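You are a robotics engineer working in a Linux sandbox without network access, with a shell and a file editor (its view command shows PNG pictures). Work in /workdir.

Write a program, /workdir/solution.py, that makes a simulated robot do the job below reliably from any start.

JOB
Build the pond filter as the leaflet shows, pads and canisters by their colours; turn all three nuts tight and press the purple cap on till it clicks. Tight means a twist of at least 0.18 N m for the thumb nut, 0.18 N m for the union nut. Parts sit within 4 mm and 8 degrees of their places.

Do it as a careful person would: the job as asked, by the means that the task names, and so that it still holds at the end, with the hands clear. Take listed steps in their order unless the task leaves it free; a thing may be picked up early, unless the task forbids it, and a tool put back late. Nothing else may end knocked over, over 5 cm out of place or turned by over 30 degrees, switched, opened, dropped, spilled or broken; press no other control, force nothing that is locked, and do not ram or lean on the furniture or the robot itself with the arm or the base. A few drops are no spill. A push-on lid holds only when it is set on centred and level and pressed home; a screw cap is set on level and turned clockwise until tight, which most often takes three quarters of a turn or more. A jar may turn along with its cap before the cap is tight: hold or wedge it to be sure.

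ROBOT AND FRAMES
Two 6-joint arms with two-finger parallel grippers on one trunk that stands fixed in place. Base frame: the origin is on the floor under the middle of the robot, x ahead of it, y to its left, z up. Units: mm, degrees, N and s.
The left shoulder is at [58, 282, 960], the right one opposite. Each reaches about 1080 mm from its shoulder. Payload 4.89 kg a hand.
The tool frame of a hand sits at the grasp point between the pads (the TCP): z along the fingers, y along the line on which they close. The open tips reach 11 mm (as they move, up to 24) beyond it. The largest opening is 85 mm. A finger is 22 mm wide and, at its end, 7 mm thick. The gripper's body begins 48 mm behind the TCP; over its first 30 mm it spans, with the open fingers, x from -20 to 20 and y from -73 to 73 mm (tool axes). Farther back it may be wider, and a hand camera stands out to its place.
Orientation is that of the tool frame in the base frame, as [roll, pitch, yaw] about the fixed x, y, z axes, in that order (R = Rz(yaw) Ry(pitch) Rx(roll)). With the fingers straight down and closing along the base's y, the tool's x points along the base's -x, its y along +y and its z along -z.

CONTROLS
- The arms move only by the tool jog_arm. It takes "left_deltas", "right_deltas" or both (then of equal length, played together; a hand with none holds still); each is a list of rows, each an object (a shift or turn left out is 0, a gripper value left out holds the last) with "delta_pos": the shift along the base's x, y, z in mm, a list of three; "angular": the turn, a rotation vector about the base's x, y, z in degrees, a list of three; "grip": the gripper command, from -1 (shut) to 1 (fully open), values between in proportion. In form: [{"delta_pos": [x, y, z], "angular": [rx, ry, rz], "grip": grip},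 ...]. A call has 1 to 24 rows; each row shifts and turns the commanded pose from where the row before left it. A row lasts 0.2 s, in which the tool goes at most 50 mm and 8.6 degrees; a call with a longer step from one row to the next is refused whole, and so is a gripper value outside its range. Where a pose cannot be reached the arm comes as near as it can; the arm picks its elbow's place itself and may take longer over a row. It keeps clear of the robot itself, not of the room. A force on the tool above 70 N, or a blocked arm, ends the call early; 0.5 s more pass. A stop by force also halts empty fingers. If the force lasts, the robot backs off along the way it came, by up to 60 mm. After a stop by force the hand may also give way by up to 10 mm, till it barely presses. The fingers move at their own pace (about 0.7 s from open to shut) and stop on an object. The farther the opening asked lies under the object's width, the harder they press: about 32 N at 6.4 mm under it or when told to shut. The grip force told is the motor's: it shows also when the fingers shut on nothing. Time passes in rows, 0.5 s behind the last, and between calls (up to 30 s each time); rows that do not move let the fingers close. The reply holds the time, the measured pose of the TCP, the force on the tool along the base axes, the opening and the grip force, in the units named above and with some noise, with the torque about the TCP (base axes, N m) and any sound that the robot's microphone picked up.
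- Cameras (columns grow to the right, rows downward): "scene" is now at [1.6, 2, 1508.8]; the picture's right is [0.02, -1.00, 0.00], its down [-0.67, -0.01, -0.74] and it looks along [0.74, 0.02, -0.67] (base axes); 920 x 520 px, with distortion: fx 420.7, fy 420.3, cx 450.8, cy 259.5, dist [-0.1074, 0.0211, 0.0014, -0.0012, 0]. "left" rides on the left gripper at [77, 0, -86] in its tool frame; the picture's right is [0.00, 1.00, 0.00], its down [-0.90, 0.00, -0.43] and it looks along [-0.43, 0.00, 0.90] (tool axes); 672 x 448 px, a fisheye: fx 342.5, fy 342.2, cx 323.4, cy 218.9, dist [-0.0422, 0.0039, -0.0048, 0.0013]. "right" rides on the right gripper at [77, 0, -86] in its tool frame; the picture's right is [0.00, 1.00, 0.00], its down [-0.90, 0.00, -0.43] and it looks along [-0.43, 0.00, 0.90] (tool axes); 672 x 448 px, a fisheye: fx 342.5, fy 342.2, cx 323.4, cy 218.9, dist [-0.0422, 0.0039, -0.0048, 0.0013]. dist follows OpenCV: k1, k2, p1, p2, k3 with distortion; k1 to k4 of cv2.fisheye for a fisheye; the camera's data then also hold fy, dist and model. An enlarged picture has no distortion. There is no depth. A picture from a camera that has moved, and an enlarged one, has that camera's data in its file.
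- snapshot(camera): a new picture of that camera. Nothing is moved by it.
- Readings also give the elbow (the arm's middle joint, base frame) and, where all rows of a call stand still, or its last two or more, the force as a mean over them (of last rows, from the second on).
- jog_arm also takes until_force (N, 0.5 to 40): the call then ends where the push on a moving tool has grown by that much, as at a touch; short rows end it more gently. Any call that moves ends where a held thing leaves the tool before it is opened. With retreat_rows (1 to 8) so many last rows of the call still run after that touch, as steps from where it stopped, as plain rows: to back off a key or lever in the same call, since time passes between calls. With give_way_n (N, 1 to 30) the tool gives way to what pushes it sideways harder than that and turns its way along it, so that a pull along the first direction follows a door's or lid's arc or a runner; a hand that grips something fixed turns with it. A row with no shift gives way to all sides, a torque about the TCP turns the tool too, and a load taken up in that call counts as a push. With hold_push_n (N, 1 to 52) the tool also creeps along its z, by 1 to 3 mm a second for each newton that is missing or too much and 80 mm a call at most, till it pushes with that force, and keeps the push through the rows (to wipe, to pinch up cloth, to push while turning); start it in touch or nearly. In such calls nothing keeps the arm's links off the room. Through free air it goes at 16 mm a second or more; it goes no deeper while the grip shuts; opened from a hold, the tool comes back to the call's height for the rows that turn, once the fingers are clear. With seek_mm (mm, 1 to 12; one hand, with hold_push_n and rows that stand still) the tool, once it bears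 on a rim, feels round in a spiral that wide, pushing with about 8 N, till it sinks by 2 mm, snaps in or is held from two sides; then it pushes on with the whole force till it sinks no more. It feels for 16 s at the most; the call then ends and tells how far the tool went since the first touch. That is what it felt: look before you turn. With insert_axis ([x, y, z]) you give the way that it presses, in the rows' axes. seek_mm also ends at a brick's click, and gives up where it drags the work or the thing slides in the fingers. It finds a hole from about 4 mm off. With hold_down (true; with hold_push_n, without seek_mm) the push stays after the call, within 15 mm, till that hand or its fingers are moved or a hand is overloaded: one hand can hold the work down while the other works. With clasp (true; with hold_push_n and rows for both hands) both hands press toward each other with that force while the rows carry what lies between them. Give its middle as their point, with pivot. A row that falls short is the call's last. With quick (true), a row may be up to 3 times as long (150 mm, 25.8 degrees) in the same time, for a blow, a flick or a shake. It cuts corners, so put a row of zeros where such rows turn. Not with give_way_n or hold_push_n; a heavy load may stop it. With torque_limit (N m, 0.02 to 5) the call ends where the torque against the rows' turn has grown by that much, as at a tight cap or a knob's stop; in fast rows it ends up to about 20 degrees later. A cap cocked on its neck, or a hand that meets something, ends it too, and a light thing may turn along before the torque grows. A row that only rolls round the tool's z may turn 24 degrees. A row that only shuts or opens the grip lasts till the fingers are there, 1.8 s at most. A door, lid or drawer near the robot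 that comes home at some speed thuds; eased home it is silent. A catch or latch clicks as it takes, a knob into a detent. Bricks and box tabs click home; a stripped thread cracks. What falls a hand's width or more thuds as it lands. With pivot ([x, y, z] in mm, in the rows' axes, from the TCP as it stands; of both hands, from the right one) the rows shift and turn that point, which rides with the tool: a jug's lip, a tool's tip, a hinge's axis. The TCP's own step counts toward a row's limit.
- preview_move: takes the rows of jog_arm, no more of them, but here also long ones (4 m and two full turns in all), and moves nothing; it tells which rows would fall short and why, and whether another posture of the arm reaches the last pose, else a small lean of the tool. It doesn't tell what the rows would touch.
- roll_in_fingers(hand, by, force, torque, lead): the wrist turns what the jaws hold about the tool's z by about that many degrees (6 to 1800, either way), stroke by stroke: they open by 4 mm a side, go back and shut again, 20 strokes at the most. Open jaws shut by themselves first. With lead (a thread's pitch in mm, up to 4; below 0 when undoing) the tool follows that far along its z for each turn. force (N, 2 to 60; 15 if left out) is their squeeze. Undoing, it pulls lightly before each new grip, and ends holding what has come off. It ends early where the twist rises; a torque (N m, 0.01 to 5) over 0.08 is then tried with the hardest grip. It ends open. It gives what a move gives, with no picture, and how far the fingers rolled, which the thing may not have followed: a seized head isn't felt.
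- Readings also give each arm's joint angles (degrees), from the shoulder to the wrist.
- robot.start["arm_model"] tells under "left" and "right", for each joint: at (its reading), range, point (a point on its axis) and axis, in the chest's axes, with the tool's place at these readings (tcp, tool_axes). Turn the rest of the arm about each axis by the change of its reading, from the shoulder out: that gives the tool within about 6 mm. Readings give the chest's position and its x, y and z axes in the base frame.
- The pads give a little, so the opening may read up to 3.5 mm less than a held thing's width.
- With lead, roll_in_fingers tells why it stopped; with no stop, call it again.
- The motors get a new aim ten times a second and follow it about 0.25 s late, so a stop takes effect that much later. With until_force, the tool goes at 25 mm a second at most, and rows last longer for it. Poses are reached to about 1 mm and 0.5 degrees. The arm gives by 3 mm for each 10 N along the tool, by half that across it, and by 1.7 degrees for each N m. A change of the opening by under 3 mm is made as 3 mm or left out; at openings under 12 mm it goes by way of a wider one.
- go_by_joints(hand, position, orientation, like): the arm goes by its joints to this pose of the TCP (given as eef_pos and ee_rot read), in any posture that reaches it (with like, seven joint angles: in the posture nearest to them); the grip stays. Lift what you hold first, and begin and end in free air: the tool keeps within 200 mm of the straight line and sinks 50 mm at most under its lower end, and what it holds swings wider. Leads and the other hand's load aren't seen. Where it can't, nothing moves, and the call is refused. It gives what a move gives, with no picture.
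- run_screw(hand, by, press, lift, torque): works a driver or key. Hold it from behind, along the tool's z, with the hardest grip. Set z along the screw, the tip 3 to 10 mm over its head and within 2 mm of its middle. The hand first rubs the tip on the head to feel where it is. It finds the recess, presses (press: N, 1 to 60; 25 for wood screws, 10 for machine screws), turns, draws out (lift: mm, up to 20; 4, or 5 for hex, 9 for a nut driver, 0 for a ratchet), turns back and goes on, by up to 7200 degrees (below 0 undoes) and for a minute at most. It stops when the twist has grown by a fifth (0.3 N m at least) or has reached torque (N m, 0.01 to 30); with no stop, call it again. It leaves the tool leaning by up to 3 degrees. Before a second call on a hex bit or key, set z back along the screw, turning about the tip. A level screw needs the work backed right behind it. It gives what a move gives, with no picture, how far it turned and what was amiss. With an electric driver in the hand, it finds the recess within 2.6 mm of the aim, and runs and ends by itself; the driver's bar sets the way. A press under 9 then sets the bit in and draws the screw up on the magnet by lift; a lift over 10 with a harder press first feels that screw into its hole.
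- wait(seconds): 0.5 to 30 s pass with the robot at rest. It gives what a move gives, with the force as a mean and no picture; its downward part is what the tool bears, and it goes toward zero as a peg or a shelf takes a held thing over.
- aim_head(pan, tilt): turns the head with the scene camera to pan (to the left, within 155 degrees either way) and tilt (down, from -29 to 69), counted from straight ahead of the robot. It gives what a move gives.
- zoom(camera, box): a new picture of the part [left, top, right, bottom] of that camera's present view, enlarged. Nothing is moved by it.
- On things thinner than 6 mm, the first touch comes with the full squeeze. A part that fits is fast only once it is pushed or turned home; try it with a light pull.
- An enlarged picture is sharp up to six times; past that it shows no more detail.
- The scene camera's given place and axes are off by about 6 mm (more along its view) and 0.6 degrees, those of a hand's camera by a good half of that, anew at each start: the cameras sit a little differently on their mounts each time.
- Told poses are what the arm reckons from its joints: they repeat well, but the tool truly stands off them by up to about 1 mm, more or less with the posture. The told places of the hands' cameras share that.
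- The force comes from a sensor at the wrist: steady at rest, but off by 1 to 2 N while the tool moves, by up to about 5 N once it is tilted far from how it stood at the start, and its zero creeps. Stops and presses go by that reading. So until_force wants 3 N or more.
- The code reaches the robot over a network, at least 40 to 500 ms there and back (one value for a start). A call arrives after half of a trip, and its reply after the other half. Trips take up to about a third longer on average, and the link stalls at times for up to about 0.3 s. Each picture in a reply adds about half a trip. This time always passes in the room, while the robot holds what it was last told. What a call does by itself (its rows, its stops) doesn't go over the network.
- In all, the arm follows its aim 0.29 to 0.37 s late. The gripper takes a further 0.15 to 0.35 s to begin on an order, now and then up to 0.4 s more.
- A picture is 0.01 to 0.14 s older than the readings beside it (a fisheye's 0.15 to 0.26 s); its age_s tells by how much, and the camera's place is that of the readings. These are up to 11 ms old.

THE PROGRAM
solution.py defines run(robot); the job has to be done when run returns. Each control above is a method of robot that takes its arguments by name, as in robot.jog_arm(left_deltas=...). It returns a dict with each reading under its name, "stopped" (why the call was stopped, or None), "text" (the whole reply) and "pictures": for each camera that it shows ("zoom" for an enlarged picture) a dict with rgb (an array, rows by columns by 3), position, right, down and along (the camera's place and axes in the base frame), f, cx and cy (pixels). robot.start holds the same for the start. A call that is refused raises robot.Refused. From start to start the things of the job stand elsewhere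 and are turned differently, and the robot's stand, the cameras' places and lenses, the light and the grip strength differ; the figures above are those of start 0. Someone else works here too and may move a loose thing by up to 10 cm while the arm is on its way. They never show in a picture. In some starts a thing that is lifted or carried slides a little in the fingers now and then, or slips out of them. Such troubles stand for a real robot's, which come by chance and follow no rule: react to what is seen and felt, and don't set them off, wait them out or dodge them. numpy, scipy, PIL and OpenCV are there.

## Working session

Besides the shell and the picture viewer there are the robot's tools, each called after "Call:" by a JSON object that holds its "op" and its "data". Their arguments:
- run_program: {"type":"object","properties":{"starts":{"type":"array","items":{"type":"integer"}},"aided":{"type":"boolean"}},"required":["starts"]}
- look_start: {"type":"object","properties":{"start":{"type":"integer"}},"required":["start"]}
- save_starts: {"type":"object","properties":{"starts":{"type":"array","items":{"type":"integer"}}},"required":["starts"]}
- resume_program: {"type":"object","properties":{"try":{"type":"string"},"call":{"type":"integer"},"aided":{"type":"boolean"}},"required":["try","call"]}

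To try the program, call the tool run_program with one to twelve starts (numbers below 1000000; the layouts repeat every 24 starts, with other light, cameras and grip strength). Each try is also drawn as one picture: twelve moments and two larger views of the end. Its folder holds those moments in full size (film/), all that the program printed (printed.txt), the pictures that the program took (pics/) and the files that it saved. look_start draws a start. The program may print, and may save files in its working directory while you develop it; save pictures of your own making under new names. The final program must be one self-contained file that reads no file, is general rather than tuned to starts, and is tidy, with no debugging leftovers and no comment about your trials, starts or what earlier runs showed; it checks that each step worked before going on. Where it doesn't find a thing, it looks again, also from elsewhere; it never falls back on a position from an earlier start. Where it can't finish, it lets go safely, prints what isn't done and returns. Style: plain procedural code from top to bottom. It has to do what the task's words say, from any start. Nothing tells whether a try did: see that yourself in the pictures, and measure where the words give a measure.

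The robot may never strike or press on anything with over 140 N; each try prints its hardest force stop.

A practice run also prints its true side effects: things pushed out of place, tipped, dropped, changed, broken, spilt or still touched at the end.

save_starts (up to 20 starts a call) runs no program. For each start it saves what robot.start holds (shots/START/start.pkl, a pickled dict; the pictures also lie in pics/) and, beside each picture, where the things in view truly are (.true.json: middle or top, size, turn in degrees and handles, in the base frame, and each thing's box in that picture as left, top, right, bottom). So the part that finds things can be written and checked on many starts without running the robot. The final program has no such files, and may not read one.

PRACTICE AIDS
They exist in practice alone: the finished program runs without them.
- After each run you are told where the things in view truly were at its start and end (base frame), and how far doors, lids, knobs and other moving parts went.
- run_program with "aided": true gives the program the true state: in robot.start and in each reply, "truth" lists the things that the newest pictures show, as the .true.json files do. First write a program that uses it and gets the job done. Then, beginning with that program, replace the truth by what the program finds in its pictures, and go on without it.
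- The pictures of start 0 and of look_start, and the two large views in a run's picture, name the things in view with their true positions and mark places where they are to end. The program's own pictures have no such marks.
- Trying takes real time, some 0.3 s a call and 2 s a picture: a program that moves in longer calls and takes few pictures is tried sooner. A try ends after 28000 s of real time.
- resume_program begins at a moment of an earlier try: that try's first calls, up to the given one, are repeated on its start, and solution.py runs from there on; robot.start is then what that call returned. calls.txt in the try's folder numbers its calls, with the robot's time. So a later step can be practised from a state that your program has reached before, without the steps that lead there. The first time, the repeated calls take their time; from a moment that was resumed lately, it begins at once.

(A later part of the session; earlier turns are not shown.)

```bash
cd /workdir && cat src/p1*.py src/p2*.py src/p3*.py
```

```text
"""Builds the pond filter in the order of its leaflet.

Every part is described by a few simple solids. The head camera finds the parts by colour and
silhouette; a hand camera then measures each one by its edges, before it is taken, while it is
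held and after it is seated. Lengths are in mm, angles in degrees and poses are 4 x 4 matrices
in the base frame. The dict `job` carries the robot and all that is known so far.
"""
import cv2
import numpy as np
from numpy.linalg import inv, norm
from scipy.spatial.transform import Rotation


# ---------------------------------------------------------------- poses

def frame(shift=(0, 0, 0), turn=(0, 0, 0)):
    pose = np.eye(4)
    pose[:3, :3] = cv2.Rodrigues(np.radians(np.asarray(turn, float)))[0]
    pose[:3, 3] = shift
    return pose


def nudge(six):
    return frame(six[:3], six[3:6])


def raised(pose, height):
    return frame([0, 0, height]) @ pose


def placed(pose, points):
    return np.asarray(points, float) @ pose[:3, :3].T + pose[:3, 3]


def turn_between(start, end):
    return Rotation.from_matrix(end[:3, :3] @ start[:3, :3].T).as_rotvec(degrees=True)


def unit(vector):
    return vector / (norm(vector, axis=-1, keepdims=True) + 1e-12)


def angle(one, other):
    return np.degrees(np.arccos(np.clip(np.dot(one, other), -1, 1)))


def heading(pose):
    return np.degrees(np.arctan2(-pose[0, 1], pose[1, 1]))


# ---------------------------------------------------------------- solids

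def block(xs, ys, zs, colour=None, edges=True):
    """A cuboid between the given limits; with no thickness it is a printed rectangle."""
    low, high = np.sort(np.array([xs, ys, zs], float)).T
    corners = np.array([[x, y, z] for x in sorted(xs) for y in sorted(ys) for z in sorted(zs)], float)
    flat = sum(bit for bit, size in zip((4, 2, 1), high - low) if size == 0)
    lines = [(corners[i], corners[i | bit]) for bit in (1, 2, 4) for i in range(8)
             if edges and not (i | bit) & flat and not i & bit]
    return dict(colour=colour, corners=corners, lines=lines, round=None, volume=np.prod(high - low),
                normals=np.vstack([np.eye(3), -np.eye(3)]), offsets=np.r_[high, -low])


def drum(radii, zs, colour=None, at=(0, 0), edges=True):
    """An upright cylinder or cone; with no height it is the rim of a hole."""
    (r0, r1), (z0, z1) = np.broadcast_to(radii, 2), zs
    steps = np.arange(24) * np.pi / 12
    spokes = np.c_[np.cos(steps), np.sin(steps), np.zeros(24)]
    corners = np.vstack([spokes * r0 + [*at, z0], spokes * r1 + [*at, z1]])
    sides = unit(spokes + [0, 0, (r0 - r1) / max(z1 - z0, 1e-6)])
    return dict(colour=colour, corners=corners, lines=[], round=(r0, r1, z0, z1, at) if edges else None,
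                volume=np.pi * r0 * r1 * (z1 - z0), normals=np.vstack([sides, [0, 0, 1], [0, 0, -1]]),
                offsets=np.r_[(sides * corners[:24]).sum(1) - .009 * max(r0, r1), z1, -z0])


def shifted(solid, pose):
    """A block moved to another pose within its shape."""
    normals = solid['normals'] @ pose[:3, :3].T
    return dict(solid, corners=placed(pose, solid['corners']), normals=normals,
                lines=[tuple(placed(pose, line)) for line in solid['lines']],
                offsets=solid['offsets'] + normals @ pose[:3, 3])


def corners_of(shape):
    return np.vstack([solid['corners'] for solid in shape])


def middle_of(shape):
    return np.average([solid['corners'].mean(0) for solid in shape], 0, [solid['volume'] for solid in shape])


def outline(shape, eye, step):
    """Points along the edges and silhouette lines of a shape seen from eye, and their directions."""
    points, directions = [], []
    for solid in shape:
        lines = list(solid['lines'])
        if solid['round']:
            r0, r1, z0, z1, at = solid['round']
            for radius, z in {(r0, z0), (r1, z1)}:
                steps = np.linspace(0, 2 * np.pi, max(10, int(2 * np.pi * radius / step)), endpoint=False)
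                points.append(np.c_[np.cos(steps), np.sin(steps), 0 * steps] * radius + [*at, z])
                directions.append(np.c_[-np.sin(steps), np.cos(steps), 0 * steps])
            if z1 > z0:
                x, y, z = eye - [*at, z0]
                spread = np.arccos(np.clip((r0 + (r1 - r0) * z / (z1 - z0)) / np.hypot(x, y), -1, 1))
                for side in (np.arctan2(y, x) - spread, np.arctan2(y, x) + spread):
                    spoke = np.array([np.cos(side), np.sin(side), 0])
                    lines.append((spoke * r0 + [*at, z0], spoke * r1 + [*at, z1]))
        for start, end in lines:
            count = max(1, int(norm(end - start) / step))
            points.append(start + np.outer((np.arange(count) + .5) / count, end - start))
            directions.append(np.tile(unit(end - start), (count, 1)))
    return np.vstack(points), np.vstack(directions)


def hidden(points, eye, shape):
    """Which points the shape hides from eye, all in the shape's own frame."""
    covered = np.zeros(len(points), bool)
    for solid in shape:
        if solid['volume']:
            here = points @ solid['normals'].T - solid['offsets'] + .1
            there = solid['normals'] @ eye - solid['offsets'] + .1
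            crossing = here / (here - there + 1e-12)
            enter = np.where(here > there, crossing, 0).max(1, initial=0)
            leave = np.where(here <= there, crossing, 1).min(1, initial=1)
            covered |= enter < leave
    return covered


# ---------------------------------------------------------------- the kit
# A shape's origin is the middle of its foot. In the box and lid, y runs from the UV end to the IN end.

def pad_shape(colour):
    return [block((-56.5, 56.5), (-9, 9), (0, 5.7), colour, edges=False),
            block((-58.4, 58.4), (-12, 12), (5.7, 57.2), colour),
            block((-53, 53), (-12, 12), (57.2, 60.4), colour),
            block((-15.8, 15.8), (-4.9, 4.9), (60.4, 82), colour)]


def canister_shape(colour):
    return [drum((17, 19), (0, 3), colour), drum(19, (3, 56), colour), drum((19, 17), (56, 58), colour),
            drum(8, (58, 80.5), colour), drum((8, 6.5), (80.5, 82), colour)]


def box_shape():
    shape = [block((-64, 64), (-124, 124), (0, 6), 'slate', edges=False),
             dict(block((-64, 64), (-124, 124), (0, 65.4)), volume=0),
             block((-60, 60), (-120, 120), (65.4, 65.4))]
    for side in (1, -1):
        shape += [block((60 * side, 64 * side), (-124, 124), (0, 65.4), 'slate', edges=False),
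                  block((-64, 64), (120 * side, 124 * side), (0, 65.4), 'slate', edges=False),
                  block((-15.8, 15.8), (124 * side, 156.7 * side), (57, 65.4), 'slate'),
                  drum(2.8, (65.4, 82), 'white', (0, 141 * side)),
                  drum(3, (6, 23.5), at=(30 * side, 65)), drum(3, (6, 23.5), at=(30 * side, 101))]
    return shape + [block((-64, -64), (-100, 40), (17, 51.4), 'paper'), block((-64, -64), (40, 100), (17, 51.4))]


def lid_shape():
    shape = [block((-64, 64), (-124, 124), (0, 32.6), 'slate'),
             block((-8, 8), (-35, 35), (32.6, 58), 'black', edges=False),
             drum(12.3, (32.6, 45.1), 'slate', (0, 83)), drum(8.9, (45.1, 45.1), at=(0, 83)),
             drum(16, (32.6, 42.1), 'slate', (0, -92)), drum(12.6, (42.1, 42.1), at=(0, -92)),
             block((-54, -34), (65, 101), (32.6, 32.6), 'white'),
             block((-54, -34), (-110, -74), (32.6, 32.6), 'white')]
    for side in (1, -1):
        shape += [block((-15.8, 15.8), (124 * side, 156.7 * side), (0, 4.8), 'slate'),
                  drum(3.7, (4.8, 4.8), at=(0, 141 * side))]
    return shape


SHAPES = {
    'box': box_shape(),
    'lid': lid_shape(),
    'leaflet': [shifted(block((0, 3), (-212, 212), (1, 303), 'paper'), frame(turn=[0, 30, 0]))],
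    'plate rack': [block((-70, 70), (-40, 40), (0, 19.6), 'wood')],
    'tube rack': [block((-28, 28), (-100, 100), (0, 39.6), 'wood')],
    'plate': [block((-56.3, 56.3), (-1, 1), (0, 4.5), 'white', edges=False),
              block((-59, 59), (-1.5, 1.5), (4.5, 60.1), 'white'),
              block((-15.8, 15.8), (-4.8, 4.8), (60.1, 82), 'white')],
    'blue pad': pad_shape('blue'),
    'green pad': pad_shape('green'),
    'red pad': pad_shape('red'),
    'brush': [drum(15.5, (0, 3), 'black'), drum(13, (3, 55), 'black', edges=False), drum(7, (56, 80.7), 'yellow'),
              drum((7, 5.7), (80.7, 82), 'yellow')],
    'black canister': canister_shape('black'),
    'white canister': canister_shape('white'),
    'thumb nut': [drum((12, 7.8), (0, 17), 'black'), drum(7.8, (17, 31), 'black'),
                  drum(13.7, (31, 45.5), 'black'), drum((13.7, 11.8), (45.5, 47), 'black'), drum(4.9, (0, 0))],
    'hose tail': [drum((6.8, 8), (0, 1.5), 'white'), drum(8, (1.5, 11), 'white'), drum(12.2, (11, 14), 'white'),
                  drum(8, (14, 43), 'white'), drum((8, 6.8), (43, 51), 'white'), drum(4.9, (51, 51))],
    'union nut': [drum(17.7, (0, 17), 'blue'), drum((17.7, 16.7), (17, 18.7), 'blue'), drum(8.8, (18.7, 18.7)),
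                  drum(16, (0, 0))],
    'sleeve': [drum((8, 11.5), (0, 5.5), 'white'), drum(11.5, (5.5, 92), 'white'),
               drum(15.4, (92, 104), 'black'), drum(8.9, (104, 104))],
    'lamp': [drum((3.9, 6.5), (0, 4.3), 'white'), drum(6.5, (4.3, 85), 'white'), drum(10.9, (85, 101), 'white')],
    'cap': [drum(19.8, (0, 43), 'purple'), drum((19.8, 17.5), (43, 45), 'purple'), drum(18.3, (0, 0))],
}


# ---------------------------------------------------------------- the arms

SIDES = {'left': 1, 'right': -1}
SHOULDER = np.array([60, 420, 960.])
WRIST_BACK, WRIST_LINK, WRIST_ASIDE = 242, 100, 134
UPPER_ARM, FOREARM = 425, 392
FULL_STRETCH, FULL_ROLL = 812, 168
OPEN = 85
UP = np.array([0, 0, 1.])


def tip_reach(opening):
    """How far the fingertips stand beyond the TCP."""
    return np.sqrt(57.15 ** 2 - (opening / 2 - 5.6) ** 2) - 33


def arm_axes(hand, wrist, pointing):
    """The directions along and across the arm's plane, and that of the link ahead of the forearm."""
    x, y, _ = wrist - SHOULDER * [1, SIDES[hand], 1]
    swing = np.arctan2(y, x) + SIDES[hand] * np.arcsin(min(1, WRIST_ASIDE / np.hypot(x, y)))
    cos, sin = np.cos(swing), np.sin(swing)
    link = np.array([-pointing[2] * cos, -pointing[2] * sin, pointing[0] * cos + pointing[1] * sin])
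    return np.array([cos, sin, 0]), np.array([-sin, cos, 0]), link / np.sqrt(link @ link)


def posture(hand, tool):
    """How far the arm is stretched and how far its last joint is rolled at a pose of the tool."""
    wrist = tool[:3, 3] - WRIST_BACK * tool[:3, 2]
    along, _, link = arm_axes(hand, wrist, tool[:3, 2])
    reach = wrist - WRIST_LINK * link - SHOULDER * [1, SIDES[hand], 1]
    return np.hypot(reach @ along, reach[2]), np.degrees(np.arctan2(link @ tool[:3, 1], -link @ tool[:3, 0]))


def reachable(hand, tool, spare=0):
    stretch, roll = posture(hand, tool)
    return stretch <= FULL_STRETCH - spare and abs(roll) <= FULL_ROLL - spare


def tool_at(hand, point, pointing, roll):
    """The tool's pose at a point, drawn back toward the shoulder if that is out of reach."""
    tool, pointing = frame(point), unit(np.asarray(pointing, float))
    for _ in range(6):
        along, _, link = arm_axes(hand, tool[:3, 3] - WRIST_BACK * pointing, pointing)
        tool[:3, :3] = np.c_[-link, np.cross(link, pointing), pointing] @ frame(turn=[0, 0, roll])[:3, :3]
        excess = posture(hand, tool)[0] - FULL_STRETCH
        if excess < .05:
            break
        tool[:3, 3] -= along * excess
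    return tool


def call(job, control, **arguments):
    reply = getattr(job['robot'], control)(**arguments)
    if 'left_eef_pos' in reply:
        job['reading'] = reply
    return reply


def tool_now(job, hand):
    tool = frame(job['reading'][hand + '_eef_pos'])
    tool[:3, :3] = Rotation.from_euler('xyz', job['reading'][hand + '_ee_rot'], degrees=True).as_matrix()
    return tool


def opening_now(job, hand):
    return job['reading'][hand + '_width']


def follow(job, hand, path, opening=None, pace=45, rest=0, **options):
    """Sets the fingers, then jogs the tool through the poses of path. True if it got to the end unhindered.

    Rows are steps from the last aim, which is read anew whenever the arm has come to rest.
    """
    rows = [] if opening is None else [{'grip': float(np.clip(2 * opening / OPEN - 1, -1, 1))}]
    last = job['aim'][hand]
    for goal in path:
        shift, turn = goal[:3, 3] - last[:3, 3], turn_between(last, goal)
        count = int(max(norm(shift) / pace, norm(turn) / (23 if options.get('quick') else 8.4))) + 1
        rows += [{'delta_pos': (shift / count).tolist(), 'angular': (turn / count).tolist()}] * count
        last = goal
    rows += [{}] * rest
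    job['aim'][hand] = last
    for first in range(0, len(rows), 24):
        reply = call(job, 'jog_arm', **{hand + '_deltas': rows[first:first + 24]}, **options)
        if reply['stopped'] or 'out of reach' in reply['text']:
            job['aim'][hand] = tool_now(job, hand)
            return False
    if rest > 2:
        job['aim'][hand] = tool_now(job, hand)
    return True


def set_fingers(job, hand, opening):
    follow(job, hand, [], opening)
    return opening_now(job, hand)


# ---------------------------------------------------------------- pictures

CAMERA_MOUNT = frame([76.8, 0, -85.9], [0, -25.47, 0]) @ frame(turn=[0, 0, 90])


def camera_pose(picture):
    pose = frame(picture['position'])
    pose[:3, :3] = Rotation.from_matrix(np.c_[picture['right'], picture['down'], picture['along']]).as_matrix()
    return pose


def lens_pixels(lens, seen):
    """Where points given in a camera's frame lie in its plain, distorted picture."""
    off_axis = np.maximum(np.hypot(seen[:, 0], seen[:, 1]), 1e-6)
    if lens['model'] == 'fisheye':
        radius = np.minimum(np.arctan2(off_axis, seen[:, 2]), .8)
    else:
        radius = off_axis / np.maximum(seen[:, 2], 1)
    radius = radius * (1 + lens['dist'][0] * radius ** 2 + lens['dist'][1] * radius ** 4)
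    return seen[:, :2] * (radius / off_axis)[:, None] * lens['f'] + [lens['cx'], lens['cy']]


def pixels(view, seen):
    """Where points given in a camera's frame lie in one of its enlarged pictures."""
    return seen[..., :2] / np.maximum(seen[..., 2:], 1) * view['f'] + view['centre']


def gripper_shape(opening):
    """The gripper with its camera, in the tool's frame."""
    tip, gap = tip_reach(opening), opening / 2
    shape = [block((-20, 20), (-43, 43), (-98, -48)), drum(39, (-190, -98)),
             block((-56, -32), (-18, 18), (-123, -83))]
    for side in (1, -1):
        shape += [block((-11, 11), (side * gap, side * (gap + 7)), (tip - 38, tip - 2)),
                  block((-9, 9), (side * gap, side * (gap + 7)), (tip - 2, tip)),
                  block((-8, 8), (side * (gap + 7), side * (gap + 13.5)), (tip - 42, tip - 6)),
                  block((-14, 14), (side * gap, side * (gap + 16)), (tip - 50, tip - 37)),
                  block((-15, 15), (side * gap, side * (gap + 34)), (tip - 62, tip - 43)),
                  block((-19, 19), (side * gap / 2, side * (gap / 2 + 56)), (-55, tip - 60)),
                  block((-20, 20), (side * 43, side * 73), (-95, -55))]
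    return shape


def look(job, camera, points):
    """An enlarged picture that takes in the given points, with the camera's calibrated pose."""
    lens = job['lens'][camera]
    view = dict(camera=camera, blinds=[], pose=job['mount'][camera])
    if camera in SIDES:
        tool = tool_now(job, camera)
        view.update(told=tool, pose=tool @ job['mount'][camera],
                    blinds=[(gripper_shape(opening_now(job, camera) + grow), tool @ frame([1, 0, 1]))
                            for grow in (-1, 3)])
    spots = lens_pixels(lens, placed(inv(view['pose']), points))
    size = np.array(lens['rgb'].shape[1::-1])
    low = np.clip(np.floor(spots.min(0)), 0, size - 24)
    high = np.clip(np.ceil(spots.max(0)), low + 24, size)
    picture = call(job, 'zoom', camera=camera, box=[int(edge) for edge in (*low, *high)])['pictures']['zoom']
    return dict(view, rgb=picture['rgb'], f=picture['f'], centre=np.array([picture['cx'], picture['cy']]))


def around(points, margin):
    return np.vstack([points + margin * axis for axis in np.vstack([np.eye(3), -np.eye(3)])])
```

```bash
cd /workdir && cat src/p4*.py src/p5*.py
```

```text
# ---------------------------------------------------------------- measuring by edges

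SAMPLES = np.arange(-16, 17)


def in_sight(view, seen):
    """Which points, given in the camera's frame, are in the picture and not covered by a blind."""
    spots = pixels(view, seen)
    clear = (seen[:, 2] > 20) & (spots > 5).all(1) & (spots < np.array(view['rgb'].shape[1::-1]) - 6).all(1)
    for shape, pose in view['blinds']:
        local = inv(pose) @ view['pose']
        extent = pixels(view, placed(inv(local), corners_of(shape)))
        near = clear & ((spots > extent.min(0)) & (spots < extent.max(0))).all(1)
        if near.any():
            clear[near] = ~hidden(placed(local, seen[near]), local[:3, 3], shape)
    return clear


def probe(view, shape, seen, guess, reach):
    """Scans the picture across the visible outline of a shape, up to reach on either side.

    For each outline point it gives the place and clarity of the edges met, how the point moves
    with the guess, and the noise to be expected, all counted in steps of the scan.
    """
    pose = seen(guess)
    eye = inv(pose)[:3, 3]
    points, directions = outline(shape, eye, 1 + np.ptp(corners_of(shape)) / 80)
    keep = in_sight(view, placed(pose, points)) & ~hidden(points, eye, shape)
    if keep.sum() < 8:
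        return None
    points, spots = points[keep], pixels(view, placed(pose, points[keep]))
    along = unit(pixels(view, placed(pose, points + .1 * directions[keep])) - spots)
    across = along[:, ::-1] * [1, -1]
    scale = view['f'] / np.median(placed(pose, points)[:, 2])
    stride = max(.5, reach * scale / 16)
    scan = spots[:, None] + stride * np.arange(-18, 19)[:, None] * across[:, None]
    (left, top), (right, bottom) = np.maximum(scan.min((0, 1)).astype(int) - 9, 0), scan.max((0, 1)).astype(int) + 9
    soft = cv2.GaussianBlur(view['rgb'][top:bottom, left:right].astype(np.float32), (0, 0), max(1, .8 * stride))
    scan -= [left, top]
    colours = np.mean([cv2.remap(soft, (scan + shift * along[:, None]).astype(np.float32), None, cv2.INTER_CUBIC,
                                 borderMode=cv2.BORDER_REPLICATE) for shift in (-2, 0, 2)], 0)
    change = norm(colours[:, 2:] - colours[:, :-2], axis=2) / (colours[:, 1:-1].mean(2) + 40) / min(2 * stride, 2.5)
    before, clarity, after = change[:, :-2], change[:, 1:-1], change[:, 2:]
    places = SAMPLES + np.clip(.5 * (before - after) / np.minimum(before - 2 * clarity + after, -1e-9), -1, 1)
    clarity = clarity * ((clarity >= before) & (clarity > after) & (clarity > .02))
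    slopes = np.stack([((pixels(view, placed(seen(guess + step), points)) - spots) * across).sum(1)
                       for step in .001 * np.eye(len(guess))], 1) / .001 / stride
    return places, clarity, slopes, np.full(len(points), np.hypot(.8, .3 * scale) / stride)


def fit(sightings, spread, reach):
    """Finds the corrections, expected within spread, that lay outlines onto the edges in pictures.

    A sighting is a view, a shape, and a function from the corrections to the shape's pose in the
    camera's frame. It also gives the share of the outlines that lies on edges in the end.
    """
    spread = np.asarray(spread, float)
    guess, share = np.zeros(len(spread)), 0
    for stage, width in enumerate(np.geomspace(reach, 2, 5)):
        scans = [scan for scan in (probe(*sighting, guess, width) for sighting in sightings) if scan]
        if not scans:
            return guess, 0
        places, clarity, slopes, noise = (np.concatenate(column) for column in zip(*scans))
        rows, step = np.arange(len(noise)), np.zeros(len(spread))
        if stage == 0 and len(spread) <= 6:
            step = boldest_step(clarity, slopes, spread)
        independent = min(.3, 20 * 3 ** stage / len(noise))
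        for window in (6, 5, 4, 3, 2.5, 2):
            window = np.maximum(window, 1.5 * noise)
            misses = places - (slopes @ step)[:, None]
            chosen = (np.sqrt(clarity) * np.exp(-.5 * (misses / window[:, None]) ** 2)).argmax(1)
            miss, trust = misses[rows, chosen], np.minimum(clarity[rows, chosen] / .08, 1)
            weighted = slopes.T * (independent * trust / (1 + (miss / window) ** 2) ** 2 / (window / 1.5) ** 2)
            step += np.linalg.solve(weighted @ slopes + np.diag(spread ** -2),
                                    weighted @ miss - (guess + step) / spread ** 2)
        guess, share = guess + step, np.mean(trust * (abs(miss) < 1.5 * noise))
    return guess, share


def boldest_step(clarity, slopes, spread):
    """Of many corrections drawn from spread, the one that brings the most outline near to edges."""
    draws = np.random.default_rng(0).normal(size=(1500, len(spread))) * spread
    draws[0] = 0
    best = np.zeros((1, len(spread)))
    for size, blur in ((1, 1.5), (.3, 1), (.1, .8)):
        merit = cv2.GaussianBlur(np.sqrt(np.minimum(clarity, .3)), (9, 1), blur)
        merit[:, [0, -1]] = merit.mean()
        steps = np.resize(best, draws.shape) + size * draws
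        columns = np.clip(steps @ slopes.T + 16.5, 0, 32).astype(int)
        worth = merit[np.arange(len(merit)), columns].mean(1) * np.exp(-.01 * ((steps / spread) ** 2).sum(1))
        best = steps[np.argsort(-worth)[:10]]
    return best[0]


def measure(views, shape, pose, spread, axes=None, reach=8):
    """Refines a shape's pose, which may be off by spread along and about the axes of a frame."""
    if axes is None:
        axes = frame(placed(pose, middle_of(shape)))
    local = inv(axes) @ pose
    sightings = [(view, shape, lambda six, base=inv(view['pose']) @ axes: base @ nudge(six) @ local) for view in views]
    six, share = fit(sightings, spread, reach)
    return axes @ nudge(six) @ local, share


# ---------------------------------------------------------------- finding by colour

# Brightness, redness and blueness (logarithms, relative to the table top), and their spreads.
COLOURS = {
    'table': ([-.05, 0, 0], [.25, .03, .04]),
    'slate': ([-.6, -.21, .11], [.4, .04, .04]),
    'white': ([.1, -.09, .15], [.35, .04, .06]),
    'black': ([-1.3, -.09, .16], [.4, .045, .06]),
    'wood': ([-.75, .15, -.05], [.3, .05, .06]),
    'blue': ([-.6, -.7, .66], [.5, .18, .15]),
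    'green': ([-.7, -.8, -.45], [.5, .2, .17]),
    'red': ([-.7, .85, .04], [.5, .2, .13]),
    'yellow': ([-.15, .1, -.8], [.4, .08, .22]),
    'purple': ([-.5, .35, .8], [.5, .15, .2]),
}
WORK_AREA = block((580, 1300), (-800, 800), (0, 0))['corners']
SLOTS = {
    'plate': ('plate rack', [(0, y, 6) for y in (-24, 24)]),
    'lamp': ('tube rack', [(0, y, 6) for y in (-68, 0, 68)]),
    'sleeve': ('tube rack', [(0, y, 6) for y in (-68, 68)]),
    'hose tail': ('tube rack', [(0, y, 29) for y in (-68, 68)]),
}
FIXTURES = ('box', 'leaflet', 'plate rack', 'tube rack')


def is_round(kind):
    return all(len(solid['corners']) > 8 for solid in SHAPES[kind])


def resting(kind, tip):
    """A part on a flat top at the origin, tipped about its x by roughly that angle."""
    poses = [frame(turn=[tip + extra, 0, 0]) for extra in (np.arange(-14, 14, .5) if tip % 180 else [0])]
    poses = [raised(pose, -placed(pose, corners_of(SHAPES[kind]))[:, 2].min()) for pose in poses]
    return min(poses, key=lambda pose: placed(pose, middle_of(SHAPES[kind]))[2])


def stances(kind, tip):
    if kind in ('box', 'leaflet'):
        turns = range(-30, 31, 5)
    elif tip == 0 and is_round(kind):
        turns = [0]
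    else:
        turns = range(0, 360, 15) if tip else range(0, 360 if kind == 'lid' else 180, 10)
    rest = resting(kind, tip)
    return [frame(turn=[0, 0, turn]) @ rest for turn in turns]


def patches(view, shape, pose):
    """The colour and the outline in the picture of each solid."""
    seen = inv(view['pose']) @ pose
    return [(solid['colour'], cv2.convexHull(pixels(view, placed(seen, solid['corners'])).astype(np.float32)))
            for solid in shape]


def silhouette(view, shape, pose):
    mask = np.zeros(view['rgb'].shape[:2], np.uint8)
    for _, hull in patches(view, shape, pose):
        cv2.fillConvexPoly(mask, np.round(hull).astype(np.int32), 1)
    return cv2.dilate(mask, np.ones((5, 5), np.uint8)) > 0


def on_level(view, spots, height):
    """The points at a height that are seen at the given pixels."""
    rays = np.c_[(np.atleast_2d(spots) - view['centre']) / view['f'], np.ones(len(np.atleast_2d(spots)))]
    rays, eye = rays @ view['pose'][:3, :3].T, view['pose'][:3, 3]
    return eye + rays * (height - eye[2]) / np.minimum(rays[:, 2:], -1e-3)


def in_work_area(points):
    return ((points > WORK_AREA.min(0)) & (points < WORK_AREA.max(0)))[:, :2].all(1)


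def pixel_grid(view, step):
    rows, columns = view['rgb'].shape[:2]
    return np.mgrid[step // 2:columns:step, step // 2:rows:step].reshape(2, -1).T


def colour_maps(view, table, things):
    """For each colour, how likely each pixel shows it, leaving out what the known things explain."""
    logs = np.log(cv2.GaussianBlur(view['rgb'].astype(np.float32), (0, 0), .8) + 12)
    tones = np.dstack([logs.mean(2), logs[..., 0] - logs[..., 1], logs[..., 2] - logs[..., 1]])
    blind = np.any([silhouette(view, shape, pose) for shape, pose in view['blinds'] + [([], np.eye(4))]], 0)
    covered = np.any([blind] + [silhouette(view, SHAPES[thing['kind']], thing['pose']) for thing in things], 0)
    grid = pixel_grid(view, 5)
    columns, rows = grid[in_work_area(on_level(view, grid, table)) & ~covered[grid[:, 1], grid[:, 0]]].T
    samples = tones[rows, columns] if len(rows) > 50 else tones.reshape(-1, 3)
    for _ in range(2):
        distance = norm((samples - np.median(samples, 0)) / COLOURS['table'][1], axis=1)
        samples = samples[distance <= np.percentile(distance, 70)]
    tones -= np.median(samples, 0)
    maps = {name: (1 + (((tones - mean) / spread) ** 2).sum(2, dtype=np.float32) / 6) ** -5
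            for name, (mean, spread) in COLOURS.items()}
    total = sum(maps.values()) + 2e-4
    maps = {name: likely / total * ~blind for name, likely in maps.items()}
    maps['paper'] = maps['white'] + .5 * maps['slate']
    maps['known'] = blind.astype(np.float32)
    for thing in things:
        explain(view, maps, thing)
    return maps


def explain(view, maps, thing):
    mask = silhouette(view, SHAPES[thing['kind']], thing['pose'])
    colours = {solid['colour'] for solid in SHAPES[thing['kind']]} - {None}
    for colour in colours | {'paper'} | ({'white', 'black', 'slate'} if 'paper' in colours else set()):
        maps[colour][mask] = 0
    maps['known'][mask] = 1


def match(view, maps, shape, pose, slack):
    """Slides a shape's coloured silhouette by up to slack pixels; gives the best merit and its pose."""
    parts = [(colour, hull) for colour, hull in patches(view, shape, pose) if colour]
    spots = np.vstack([hull[:, 0] for _, hull in parts])
    low, size = spots.min(0).astype(int) - 5, np.ptp(spots, axis=0).astype(int) + 11
    if size.max() > 700:
        return 0, pose
    colours = sorted({colour for colour, _ in parts})
    canvas = np.zeros(size[::-1], np.uint8)
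    for colour, hull in parts:
        cv2.fillConvexPoly(canvas, np.round(16 * (hull - low)).astype(np.int32), 1 + colours.index(colour), shift=4)
    shift = np.c_[np.eye(2), slack - low]
    near = {name: cv2.warpAffine(maps[name], shift, size + 2 * slack, flags=cv2.INTER_NEAREST)
            for name in colours + ['table', 'known']}
    areas = [(canvas == 1 + index).astype(np.float32) for index in range(len(colours))]
    roots = np.sqrt([area.sum() + 1 for area in areas])
    filled = [cv2.matchTemplate(near[colour] - near['table'], area, cv2.TM_CCORR) / root ** 2
              for colour, area, root in zip(colours, areas, roots)]
    inside = np.minimum(np.average(filled, 0, roots), .1 + 2 * np.min(filled, 0))
    ring = ((cv2.dilate(canvas, np.ones((9, 9), np.uint8)) > 0) & (canvas == 0)).astype(np.float32)
    setting = np.maximum(near['table'], .8 * near['known']) - near[colours[roots.argmax()]]
    merit = inside * (.5 + .5 * cv2.matchTemplate(setting, ring, cv2.TM_CCORR) / ring.sum())
    _, best, _, spot = cv2.minMaxLoc(merit)
    middle = placed(pose, middle_of(shape))
    moved = on_level(view, pixels(view, placed(inv(view['pose']), middle)) + spot - slack, middle[2])
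    return best * in_work_area(moved)[0], frame(moved[0] - middle) @ pose


def search(view, maps, table, kind, tip):
    """The best merits and poses for a thing of this kind anywhere on the table."""
    shape, step = SHAPES[kind], int(view['f'] / 8)
    colour = max((solid for solid in shape if solid['colour']), key=lambda solid: solid['volume'])['colour']
    poses = stances(kind, tip)
    grid = pixel_grid(view, step)
    middles = on_level(view, grid, table + placed(poses[0], middle_of(shape))[2])
    amounts = cv2.blur(maps[colour], (step, step))[grid[:, 1], grid[:, 0]] * step ** 2
    needed = sum(solid['volume'] for solid in shape) ** (2 / 3) * (view['f'] / norm(middles - view['pose'][:3, 3], axis=1)) ** 2
    found = [(0, poses[0])]
    for middle in middles[(amounts > .2 * needed) & in_work_area(middles + [50, 0, 0])]:
        found += [match(view, maps, shape, frame(middle - placed(pose, middle_of(shape))) @ pose, step // 2 + 2)
                  for pose in poses]
    return [match(view, maps, shape, pose, 4) for _, pose in best_of(found, 12)]


def best_of(results, count):
    return sorted(results, key=lambda result: -result[0])[:count]


def among(view, things):
    """The view with these things as further blinds."""
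    return dict(view, blinds=view['blinds'] + [(SHAPES[thing['kind']], thing['pose']) for thing in things])


def survey(views, table, things, kinds):
    """Adds to things those of the listed kinds that the first view shows; the others help to measure."""
    maps = colour_maps(views[0], table, things)
    for kind in kinds:
        rack, slots = SLOTS.get(kind, (None, []))
        usual = 90 if kind == 'thumb nut' else 0
        slack = 1.5 + np.ptp(corners_of(SHAPES[kind])) / 70
        found = [(0, None)]
        for odds, tip in ((2, None), (1, usual), (.6, 90 - usual)):
            if tip is None:
                matches = [match(views[0], maps, SHAPES[kind], thing['pose'] @ frame(slot), 1)
                           for thing in things if thing['kind'] == rack for slot in slots]
            elif found[0][0] < .5 * odds and not (tip and kind in FIXTURES + ('lid',)):
                matches = search(views[0], maps, table, kind, tip)
            else:
                break
            for merit, pose in best_of(matches, 4):
                if merit > .1:
                    pose, share = measure([among(view, things) for view in views], SHAPES[kind], pose,
                                          [slack, slack, .01, .01, .01, 4], reach=4 * slack)
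                    found = best_of(found + [(odds * np.sqrt(merit) * share ** 2, pose, merit, share)], 1)
        if found[0][0] > .12:
            things.append(dict(kind=kind, pose=found[0][1], seated=False, merit=found[0][2], share=found[0][3]))
            explain(views[0], maps, things[-1])
```

```bash
cd /workdir && cat src/p6*.py src/p7*.py
```

```text
# ---------------------------------------------------------------- planning

ANY_WAY = range(0, 360, 15)
BY_HANDLE = [(64, 9.8, (0, 180)), (64, 31.6, (90, 270))]
# Where a part is held: the lowest height of the fingers, the width, and the turns that are alike.
GRIPS = {
    'plate': BY_HANDLE, 'blue pad': BY_HANDLE, 'green pad': BY_HANDLE, 'red pad': BY_HANDLE,
    'brush': [(63, 14, ANY_WAY)],
    'black canister': [(63, 16, ANY_WAY)],
    'white canister': [(63, 16, ANY_WAY)],
    'lid': [(36, 16, (90,)), (36, 16, (270,)), (36, 70, (0,)), (36, 70, (180,))],
    'thumb nut': [(32, 28, ANY_WAY)],
    'hose tail': [(25, 16, ANY_WAY)],
    'union nut': [(4, 36, ANY_WAY)],
    'sleeve': [(91, 31, ANY_WAY)],
    'lamp': [(88, 22, ANY_WAY)],
    'cap': [(25, 40, ANY_WAY)],
}
LEANS = range(-135, 136, 5)
MARGINS = (1, 2, 4, 7, 11)
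PICK_GAP, RELEASE_GAP, LIFT = 7, 3.5, 100


def surface_points(shape, step, grow=0):
    """Points spread over a shape's surface, or that much outside it."""
    points = []
    for solid in shape:
        axes = [np.linspace(low - grow, high + grow, int((high - low + 2 * grow) / step) + 2)
                for low, high in zip(solid['corners'].min(0), solid['corners'].max(0))]
        grid = np.stack(np.meshgrid(*axes), -1).reshape(-1, 3)
        outside = (grid @ solid['normals'].T - solid['offsets']).max(1) - grow
        points.append(grid[abs(outside) < step / 2])
    return np.vstack(points)


def hand_points(width, gap):
    """Points on the hand, shut on this width and opened by gap, with some room round its bulky parts."""
    shut, opened = gripper_shape(width + 2), gripper_shape(min(OPEN, width + 2 * gap))
    slim = [solid for solid in shut + opened if solid['corners'][:, 2].max() > 0]
    bulky = [solid for solid in opened if solid['corners'][:, 2].max() <= 0]
    bulky += [block((20, 95), (-16, 16), (-123, -83)), drum(45, (-290, -190))]
    return np.vstack([surface_points(slim, 5), surface_points(bulky, 13, grow=5)])


def wrist_points(hand, tool):
    """Points under the wrist housing and the end of the forearm."""
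    wrist = tool[:3, 3] - WRIST_BACK * tool[:3, 2]
    along, across, link = arm_axes(hand, wrist, tool[:3, 2])
    grid = np.mgrid[-150:61:14, -50:190:14].reshape(2, -1).T
    return wrist - WRIST_LINK * link - 75 * UP + grid @ [along, SIDES[hand] * across]


def relief(job, things, centre, radius, cell, margins):
    """Height maps of the things round centre, each grown by one of the margins."""
    size, corner = int(2 * radius / cell), centre[:2] - radius
    heights = np.zeros((size, size), np.float32)
    for thing in things:
        solids = [solid['corners'] for solid in SHAPES[thing['kind']] if solid['volume']]
        if thing['kind'] == 'leaflet':
            back, side, top = solids[0].max(0)
            solids = [block((x, back + 60), (-side, side), (0, top * (x + 5) / back))['corners']
                      for x in np.arange(0, back, 5)]
        for corners in solids:
            corners = placed(thing['pose'], corners)
            if norm(corners[:, :2] - centre[:2], axis=1).min() < radius + 250:
                hull = cv2.convexHull(np.round((corners[:, :2] - corner) / cell).astype(np.int32))
                heights = np.maximum(heights, cv2.fillConvexPoly(np.zeros_like(heights), hull, corners[:, 2].max()))
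    discs = [cv2.getStructuringElement(cv2.MORPH_ELLIPSE, (2 * int(margin / cell) + 1,) * 2) for margin in margins]
    maps = [np.maximum(cv2.dilate(heights, disc) + margin, job['table']) for disc, margin in zip(discs, margins)]
    return np.dstack(maps), corner, cell


def intrusion(ground, points):
    """How deep the points reach into each height map of a relief."""
    maps, corner, cell = ground
    columns, rows = np.clip((points[:, :2] - corner) / cell + .5, 0, len(maps) - 1).astype(int).T
    return (maps[rows, columns] - points[:, 2:]).max(0)


def grip_pose(kind, floor, width, lean):
    """The tool in a part's frame, leaning about the line on which the fingers close."""
    sink = 7 * max(np.cos(np.radians(lean)), 0) + 10 * abs(np.sin(np.radians(lean)))
    height = min(floor + sink, corners_of(SHAPES[kind])[:, 2].max() - 1)
    return frame([0, 0, height], [0, 180 + lean, 0]) @ frame([0, 0, 7 - tip_reach(width)])


def possible_holds(job, part, pose, gap, lift):
    """Yields each hold of the part at this pose that is in reach and clear of everything around.

    A hold is given as its way (hand, grip and lean), its turn, a cost and the pose of the tool.
    """
    kind = part['kind']
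    ground = relief(job, others(job, part), pose[:3, 3], 420, 1.5, MARGINS)
    itself = relief(job, [dict(part, pose=pose)], pose[:3, 3], 170, .5, [0])
    for index, (floor, width, turns) in enumerate(GRIPS[kind]):
        points = hand_points(width, gap)
        turned = {turn: pose @ frame(turn=[0, 0, turn]) for turn in turns}
        awkward = (25 if 'pad' in kind else 3) * (width != GRIPS[kind][0][1])
        for lean in LEANS:
            grip = grip_pose(kind, floor, width, lean)
            for turn in turns:
                tool = turned[turn] @ grip
                if abs(tool[2, 1]) > .2 or tool[2, 2] > -.6:
                    continue
                tool = raised(tool, np.clip(job['table'] + 1.5 - placed(tool, points)[:, 2].min(), 0, 6))
                hands = [hand for hand in SIDES if reachable(hand, tool, 8) and reachable(hand, raised(tool, lift), 4)]
                if not hands or intrusion(itself, placed(tool, points))[0] > 0:
                    continue
                depths = intrusion(ground, placed(tool, points))
                for hand in hands:
                    clear = np.maximum(depths, intrusion(ground, wrist_points(hand, tool))) <= 0
                    if clear[0]:
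                        stretch, roll = posture(hand, raised(tool, lift))
                        cost = (20 / MARGINS[clear.sum() - 1] + (angle(tool[:3, 2], -UP) / 20) ** 2 + (roll / 120) ** 4
                                + max(0, stretch - 785) / 10 + awkward)
                        yield (hand, index, lean), turn, cost, tool


def holds(job, part, pose, gap, lift):
    """For each way of holding the part at this pose, the lowest cost and the pose of the tool."""
    ranked = sorted(possible_holds(job, part, pose, gap, lift), key=lambda hold: -hold[2])
    return {way: (cost, tool) for way, _, cost, tool in ranked}


def others(job, part):
    return [thing for thing in job['things'] if thing is not part]


def cheapest(here, there):
    """The best way to carry a part between two poses, given the holds of both."""
    return min([(here[way][0] + there[way][0], way) for way in here if way in there], default=(np.inf, None))


def free_spots(job, part):
    """Roomy places on the table, near the front of the box, for putting a part down on the way."""
    maps, corner, cell = relief(job, others(job, part), WORK_AREA.mean(0), 800, 5, [0])
    room = cell * cv2.distanceTransform((maps[..., 0] <= job['table'] + 1).astype(np.uint8), cv2.DIST_L2, 5)
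    room *= cv2.fillConvexPoly(np.zeros_like(room), cv2.convexHull(((job['used'] - corner) / cell).astype(np.int32)), 1)
    places = np.argwhere(room > np.ptp(corners_of(SHAPES[part['kind']])) / 2 + 12)
    worth, places = np.minimum(room[tuple(places.T)], 110), places[:, ::-1] * cell + corner
    worth -= .15 * norm(places - placed(job['box']['pose'], [-200, 0, 0])[:2], axis=1)
    spots = []
    while len(places) and len(spots) < 3:
        spots.append(places[worth.argmax()])
        apart = norm(places - spots[-1], axis=1) > 150
        worth, places = worth[apart], places[apart]
    return [frame([*spot, job['table']]) for spot in spots]


def plan(job, part, seat, entry):
    """The next carry toward the seat: straight there, or to a stop on the table for a better hold."""
    kind = part['kind']
    start, end = holds(job, part, part['pose'], PICK_GAP, LIFT), holds(job, part, seat, RELEASE_GAP, entry + 25)
    routes = [(*cheapest(start, end), seat, end)]
    poses = [] if kind in SLOTS and kind != 'sleeve' else stances(kind, 0)[::3]
    lying = [frame(-placed(pose, middle_of(SHAPES[kind])) * [1, 1, 0]) @ pose for pose in stances(kind, 90)[::3]]
    stops = [(0, end)]
    for round_of_poses in (poses, lying if part['pose'][2, 2] < .7 else poses):
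        if min(route[0] for route in routes) < 40:
            break
        onward, stops = stops, []
        for pose in (spot @ pose for spot in free_spots(job, part) for pose in round_of_poses):
            there = holds(job, part, pose, PICK_GAP, LIFT)
            rest = 15 + min(cost + cheapest(there, later)[0] for cost, later in onward + [(0, end)])
            stops.append((rest, there))
            cost, way = cheapest(start, there)
            routes.append((cost + rest, way, pose, there))
    cost, way, goal, there = min(routes, key=lambda route: route[0])
    if cost == np.inf:
        return None
    grip = inv(part['pose']) @ start[way][1]
    return dict(cost=cost, way=way, hand=way[0], width=GRIPS[kind][way[1]][1], grip=grip, final=goal is seat,
                goal=np.c_[(there[way][1] @ inv(grip))[:, :3], goal[:, 3]])


def travel(job, hand, goal, load=None, rest=4):
    """Moves the tool up, over everything on the table, and down to goal, with a part in it or none."""
    start = job['aim'][hand]
    points = hand_points(opening_now(job, hand), 0)
    if load:
        points = np.vstack([points, placed(load['hold'], surface_points(SHAPES[load['kind']], 12))])
    ground = relief(job, others(job, load), WORK_AREA.mean(0), 900, 5, [25])
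    ends = np.array([[*tool[:3, 3], *tool[:3, 2], posture(hand, tool)[1]] for tool in (start, goal)])
    change = ends[1] - ends[0]
    stations = np.linspace(*ends, int(max(norm(change[:3]) / 42, norm(change[3:6]) * 9 + abs(change[6]) / 7.5)) + 2)
    if len(stations) > 2 or norm(change[:2]) > 15:
        for _ in range(2):
            for station in stations:
                tool = tool_at(hand, station[:3], station[3:6], station[6])
                body = np.vstack([placed(tool, points), wrist_points(hand, tool)])
                station[2] += max(0, intrusion(ground, body)[0], job['table'] + LIFT - body[:, 2].min())
        heights = stations[:, 2]
        heights[:] = np.max([heights, np.r_[heights[1:], 0], np.r_[0, heights[:-1]]], 0)
        heights[:] = np.minimum(np.maximum.accumulate(heights), np.maximum.accumulate(heights[::-1])[::-1])
    rise, fall = (np.linspace(end, top, int((top[2] - end[2]) / 40) + 2)[1:-1] for end, top in zip(ends, stations[[0, -1]]))
    path = [tool_at(hand, station[:3], station[3:6], station[6]) for station in (*rise, *stations, *fall[::-1])]
    return follow(job, hand, path + [goal], rest=rest)


def park(job, hand):
    """Takes an arm aside, out of the way of the other one and of the head camera."""
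    goal = tool_at(hand, [480, 640 * SIDES[hand], 1080], -UP, 0)
    if norm(goal[:3, 3] - job['aim'][hand][:3, 3]) > 30:
        travel(job, hand, goal, rest=0)


# ---------------------------------------------------------------- getting to know the table

TABLE_GUESS = 740
KIT = (['lid', 'box', 'leaflet', 'tube rack', 'plate rack', 'red pad', 'green pad', 'blue pad', 'cap', 'union nut']
       + 4 * ['brush'] + 2 * ['plate'] + ['sleeve', 'white canister', 'lamp', 'hose tail', 'black canister']
       + 2 * ['thumb nut'])
ON_TABLE = np.array([1, 1, .01, .01, .01, 1])


def known(job, kind):
    return [thing for thing in job['things'] if thing['kind'] == kind]


def missing(job):
    return [kind for index, kind in enumerate(KIT) if KIT[:index].count(kind) >= len(known(job, kind))]


def overview(job):
    """The head camera's pictures of the whole table and of its halves, with both arms aside."""
    for hand in SIDES:
        park(job, hand)
    areas = [((580, 1250), (-700, 750), 270), ((620, 1100), (0, 700), 100), ((620, 1100), (-600, 100), 100)]
    return [look(job, 'scene', block(xs, ys, (job['table'], job['table']))['corners'].tolist()
                 + [[xs[1], np.mean(ys), job['table'] + height]]) for xs, ys, height in areas]


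def take_stock(job):
    """Finds anew everything that is not yet built in."""
    views = overview(job)
    job['things'] = [thing for thing in job['things'] if thing['seated'] or thing is job['box']]
    survey(views, job['table'], job['things'], missing(job))


def calibration_views(job):
    """Each hand camera's pictures of the box and the lid from four sides."""
    views = []
    for hand, side in SIDES.items():
        for point, pointing, roll in (((-115, 0, 180), (0, 0, -1), -100), ((-15, 0, 160), (.45, -.1 * side, -1), -20),
                                      ((-155, 0, 150), (0, 0, -1), 30), ((-75, 40 * side, 160), (.1, -.4 * side, -1), 110)):
            tool = tool_at(hand, placed(job['box']['pose'], point), pointing, roll)
            if travel(job, hand, tool):
                views.append(look(job, hand, placed(tool @ CAMERA_MOUNT, [[-80, -60, 100], [80, 55, 100]])))
        park(job, hand)
    return views


def calibrate(job, scene_view, hand_views):
    """Finds how the three cameras really sit, together with the box, the lid and the table's height."""
    pair = [job['box'], known(job, 'lid')[0]]
    told = pair[0]['pose']
    for thing in pair:
        thing['pose'], _ = measure(hand_views, SHAPES[thing['kind']], thing['pose'], ON_TABLE * [18, 18, 1, 1, 1, 1], reach=60)
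    axes = pair[0]['pose']
    head = axes @ inv(told) @ scene_view['pose']
    six, _ = fit([(scene_view, SHAPES[thing['kind']], lambda six, pose=thing['pose']: inv(head) @ axes @ nudge(six) @ inv(axes) @ pose)
                  for thing in pair], [8, 8, 8, .7, .7, .7], 20)
    mounts = {'left': CAMERA_MOUNT, 'right': CAMERA_MOUNT, 'scene': axes @ inv(nudge(six)) @ inv(axes) @ head}

    def mount(camera, guess):
        return mounts[camera] @ nudge(guess[6 * list(mounts).index(camera):])

    def place(index, guess):
        x, y, turn = guess[18 + 3 * index:21 + 3 * index]
        return pair[index]['pose'] @ frame([x, y, guess[24]], [0, 0, turn])

    def sighting(view, index):
        return (among(view, [pair[1 - index]]), SHAPES[pair[index]['kind']],
                lambda guess: inv(view.get('told', np.eye(4)) @ mount(view['camera'], guess)) @ place(index, guess))

    views = [dict(scene_view, pose=mounts['scene'])] + hand_views
    guess, share = fit([sighting(view, index) for view in views for index in (0, 1)],
                       2 * [2.5, 2.5, 4, .4, .4, .4] + [8, 8, 8, .7, .7, .7] + 2 * [3, 3, 1] + [2], 12)
    job['mount'] = {camera: mount(camera, guess) for camera in mounts}
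    pair[0]['pose'], pair[1]['pose'] = place(0, guess), place(1, guess)
    job['table'] += guess[24]
    return share
```

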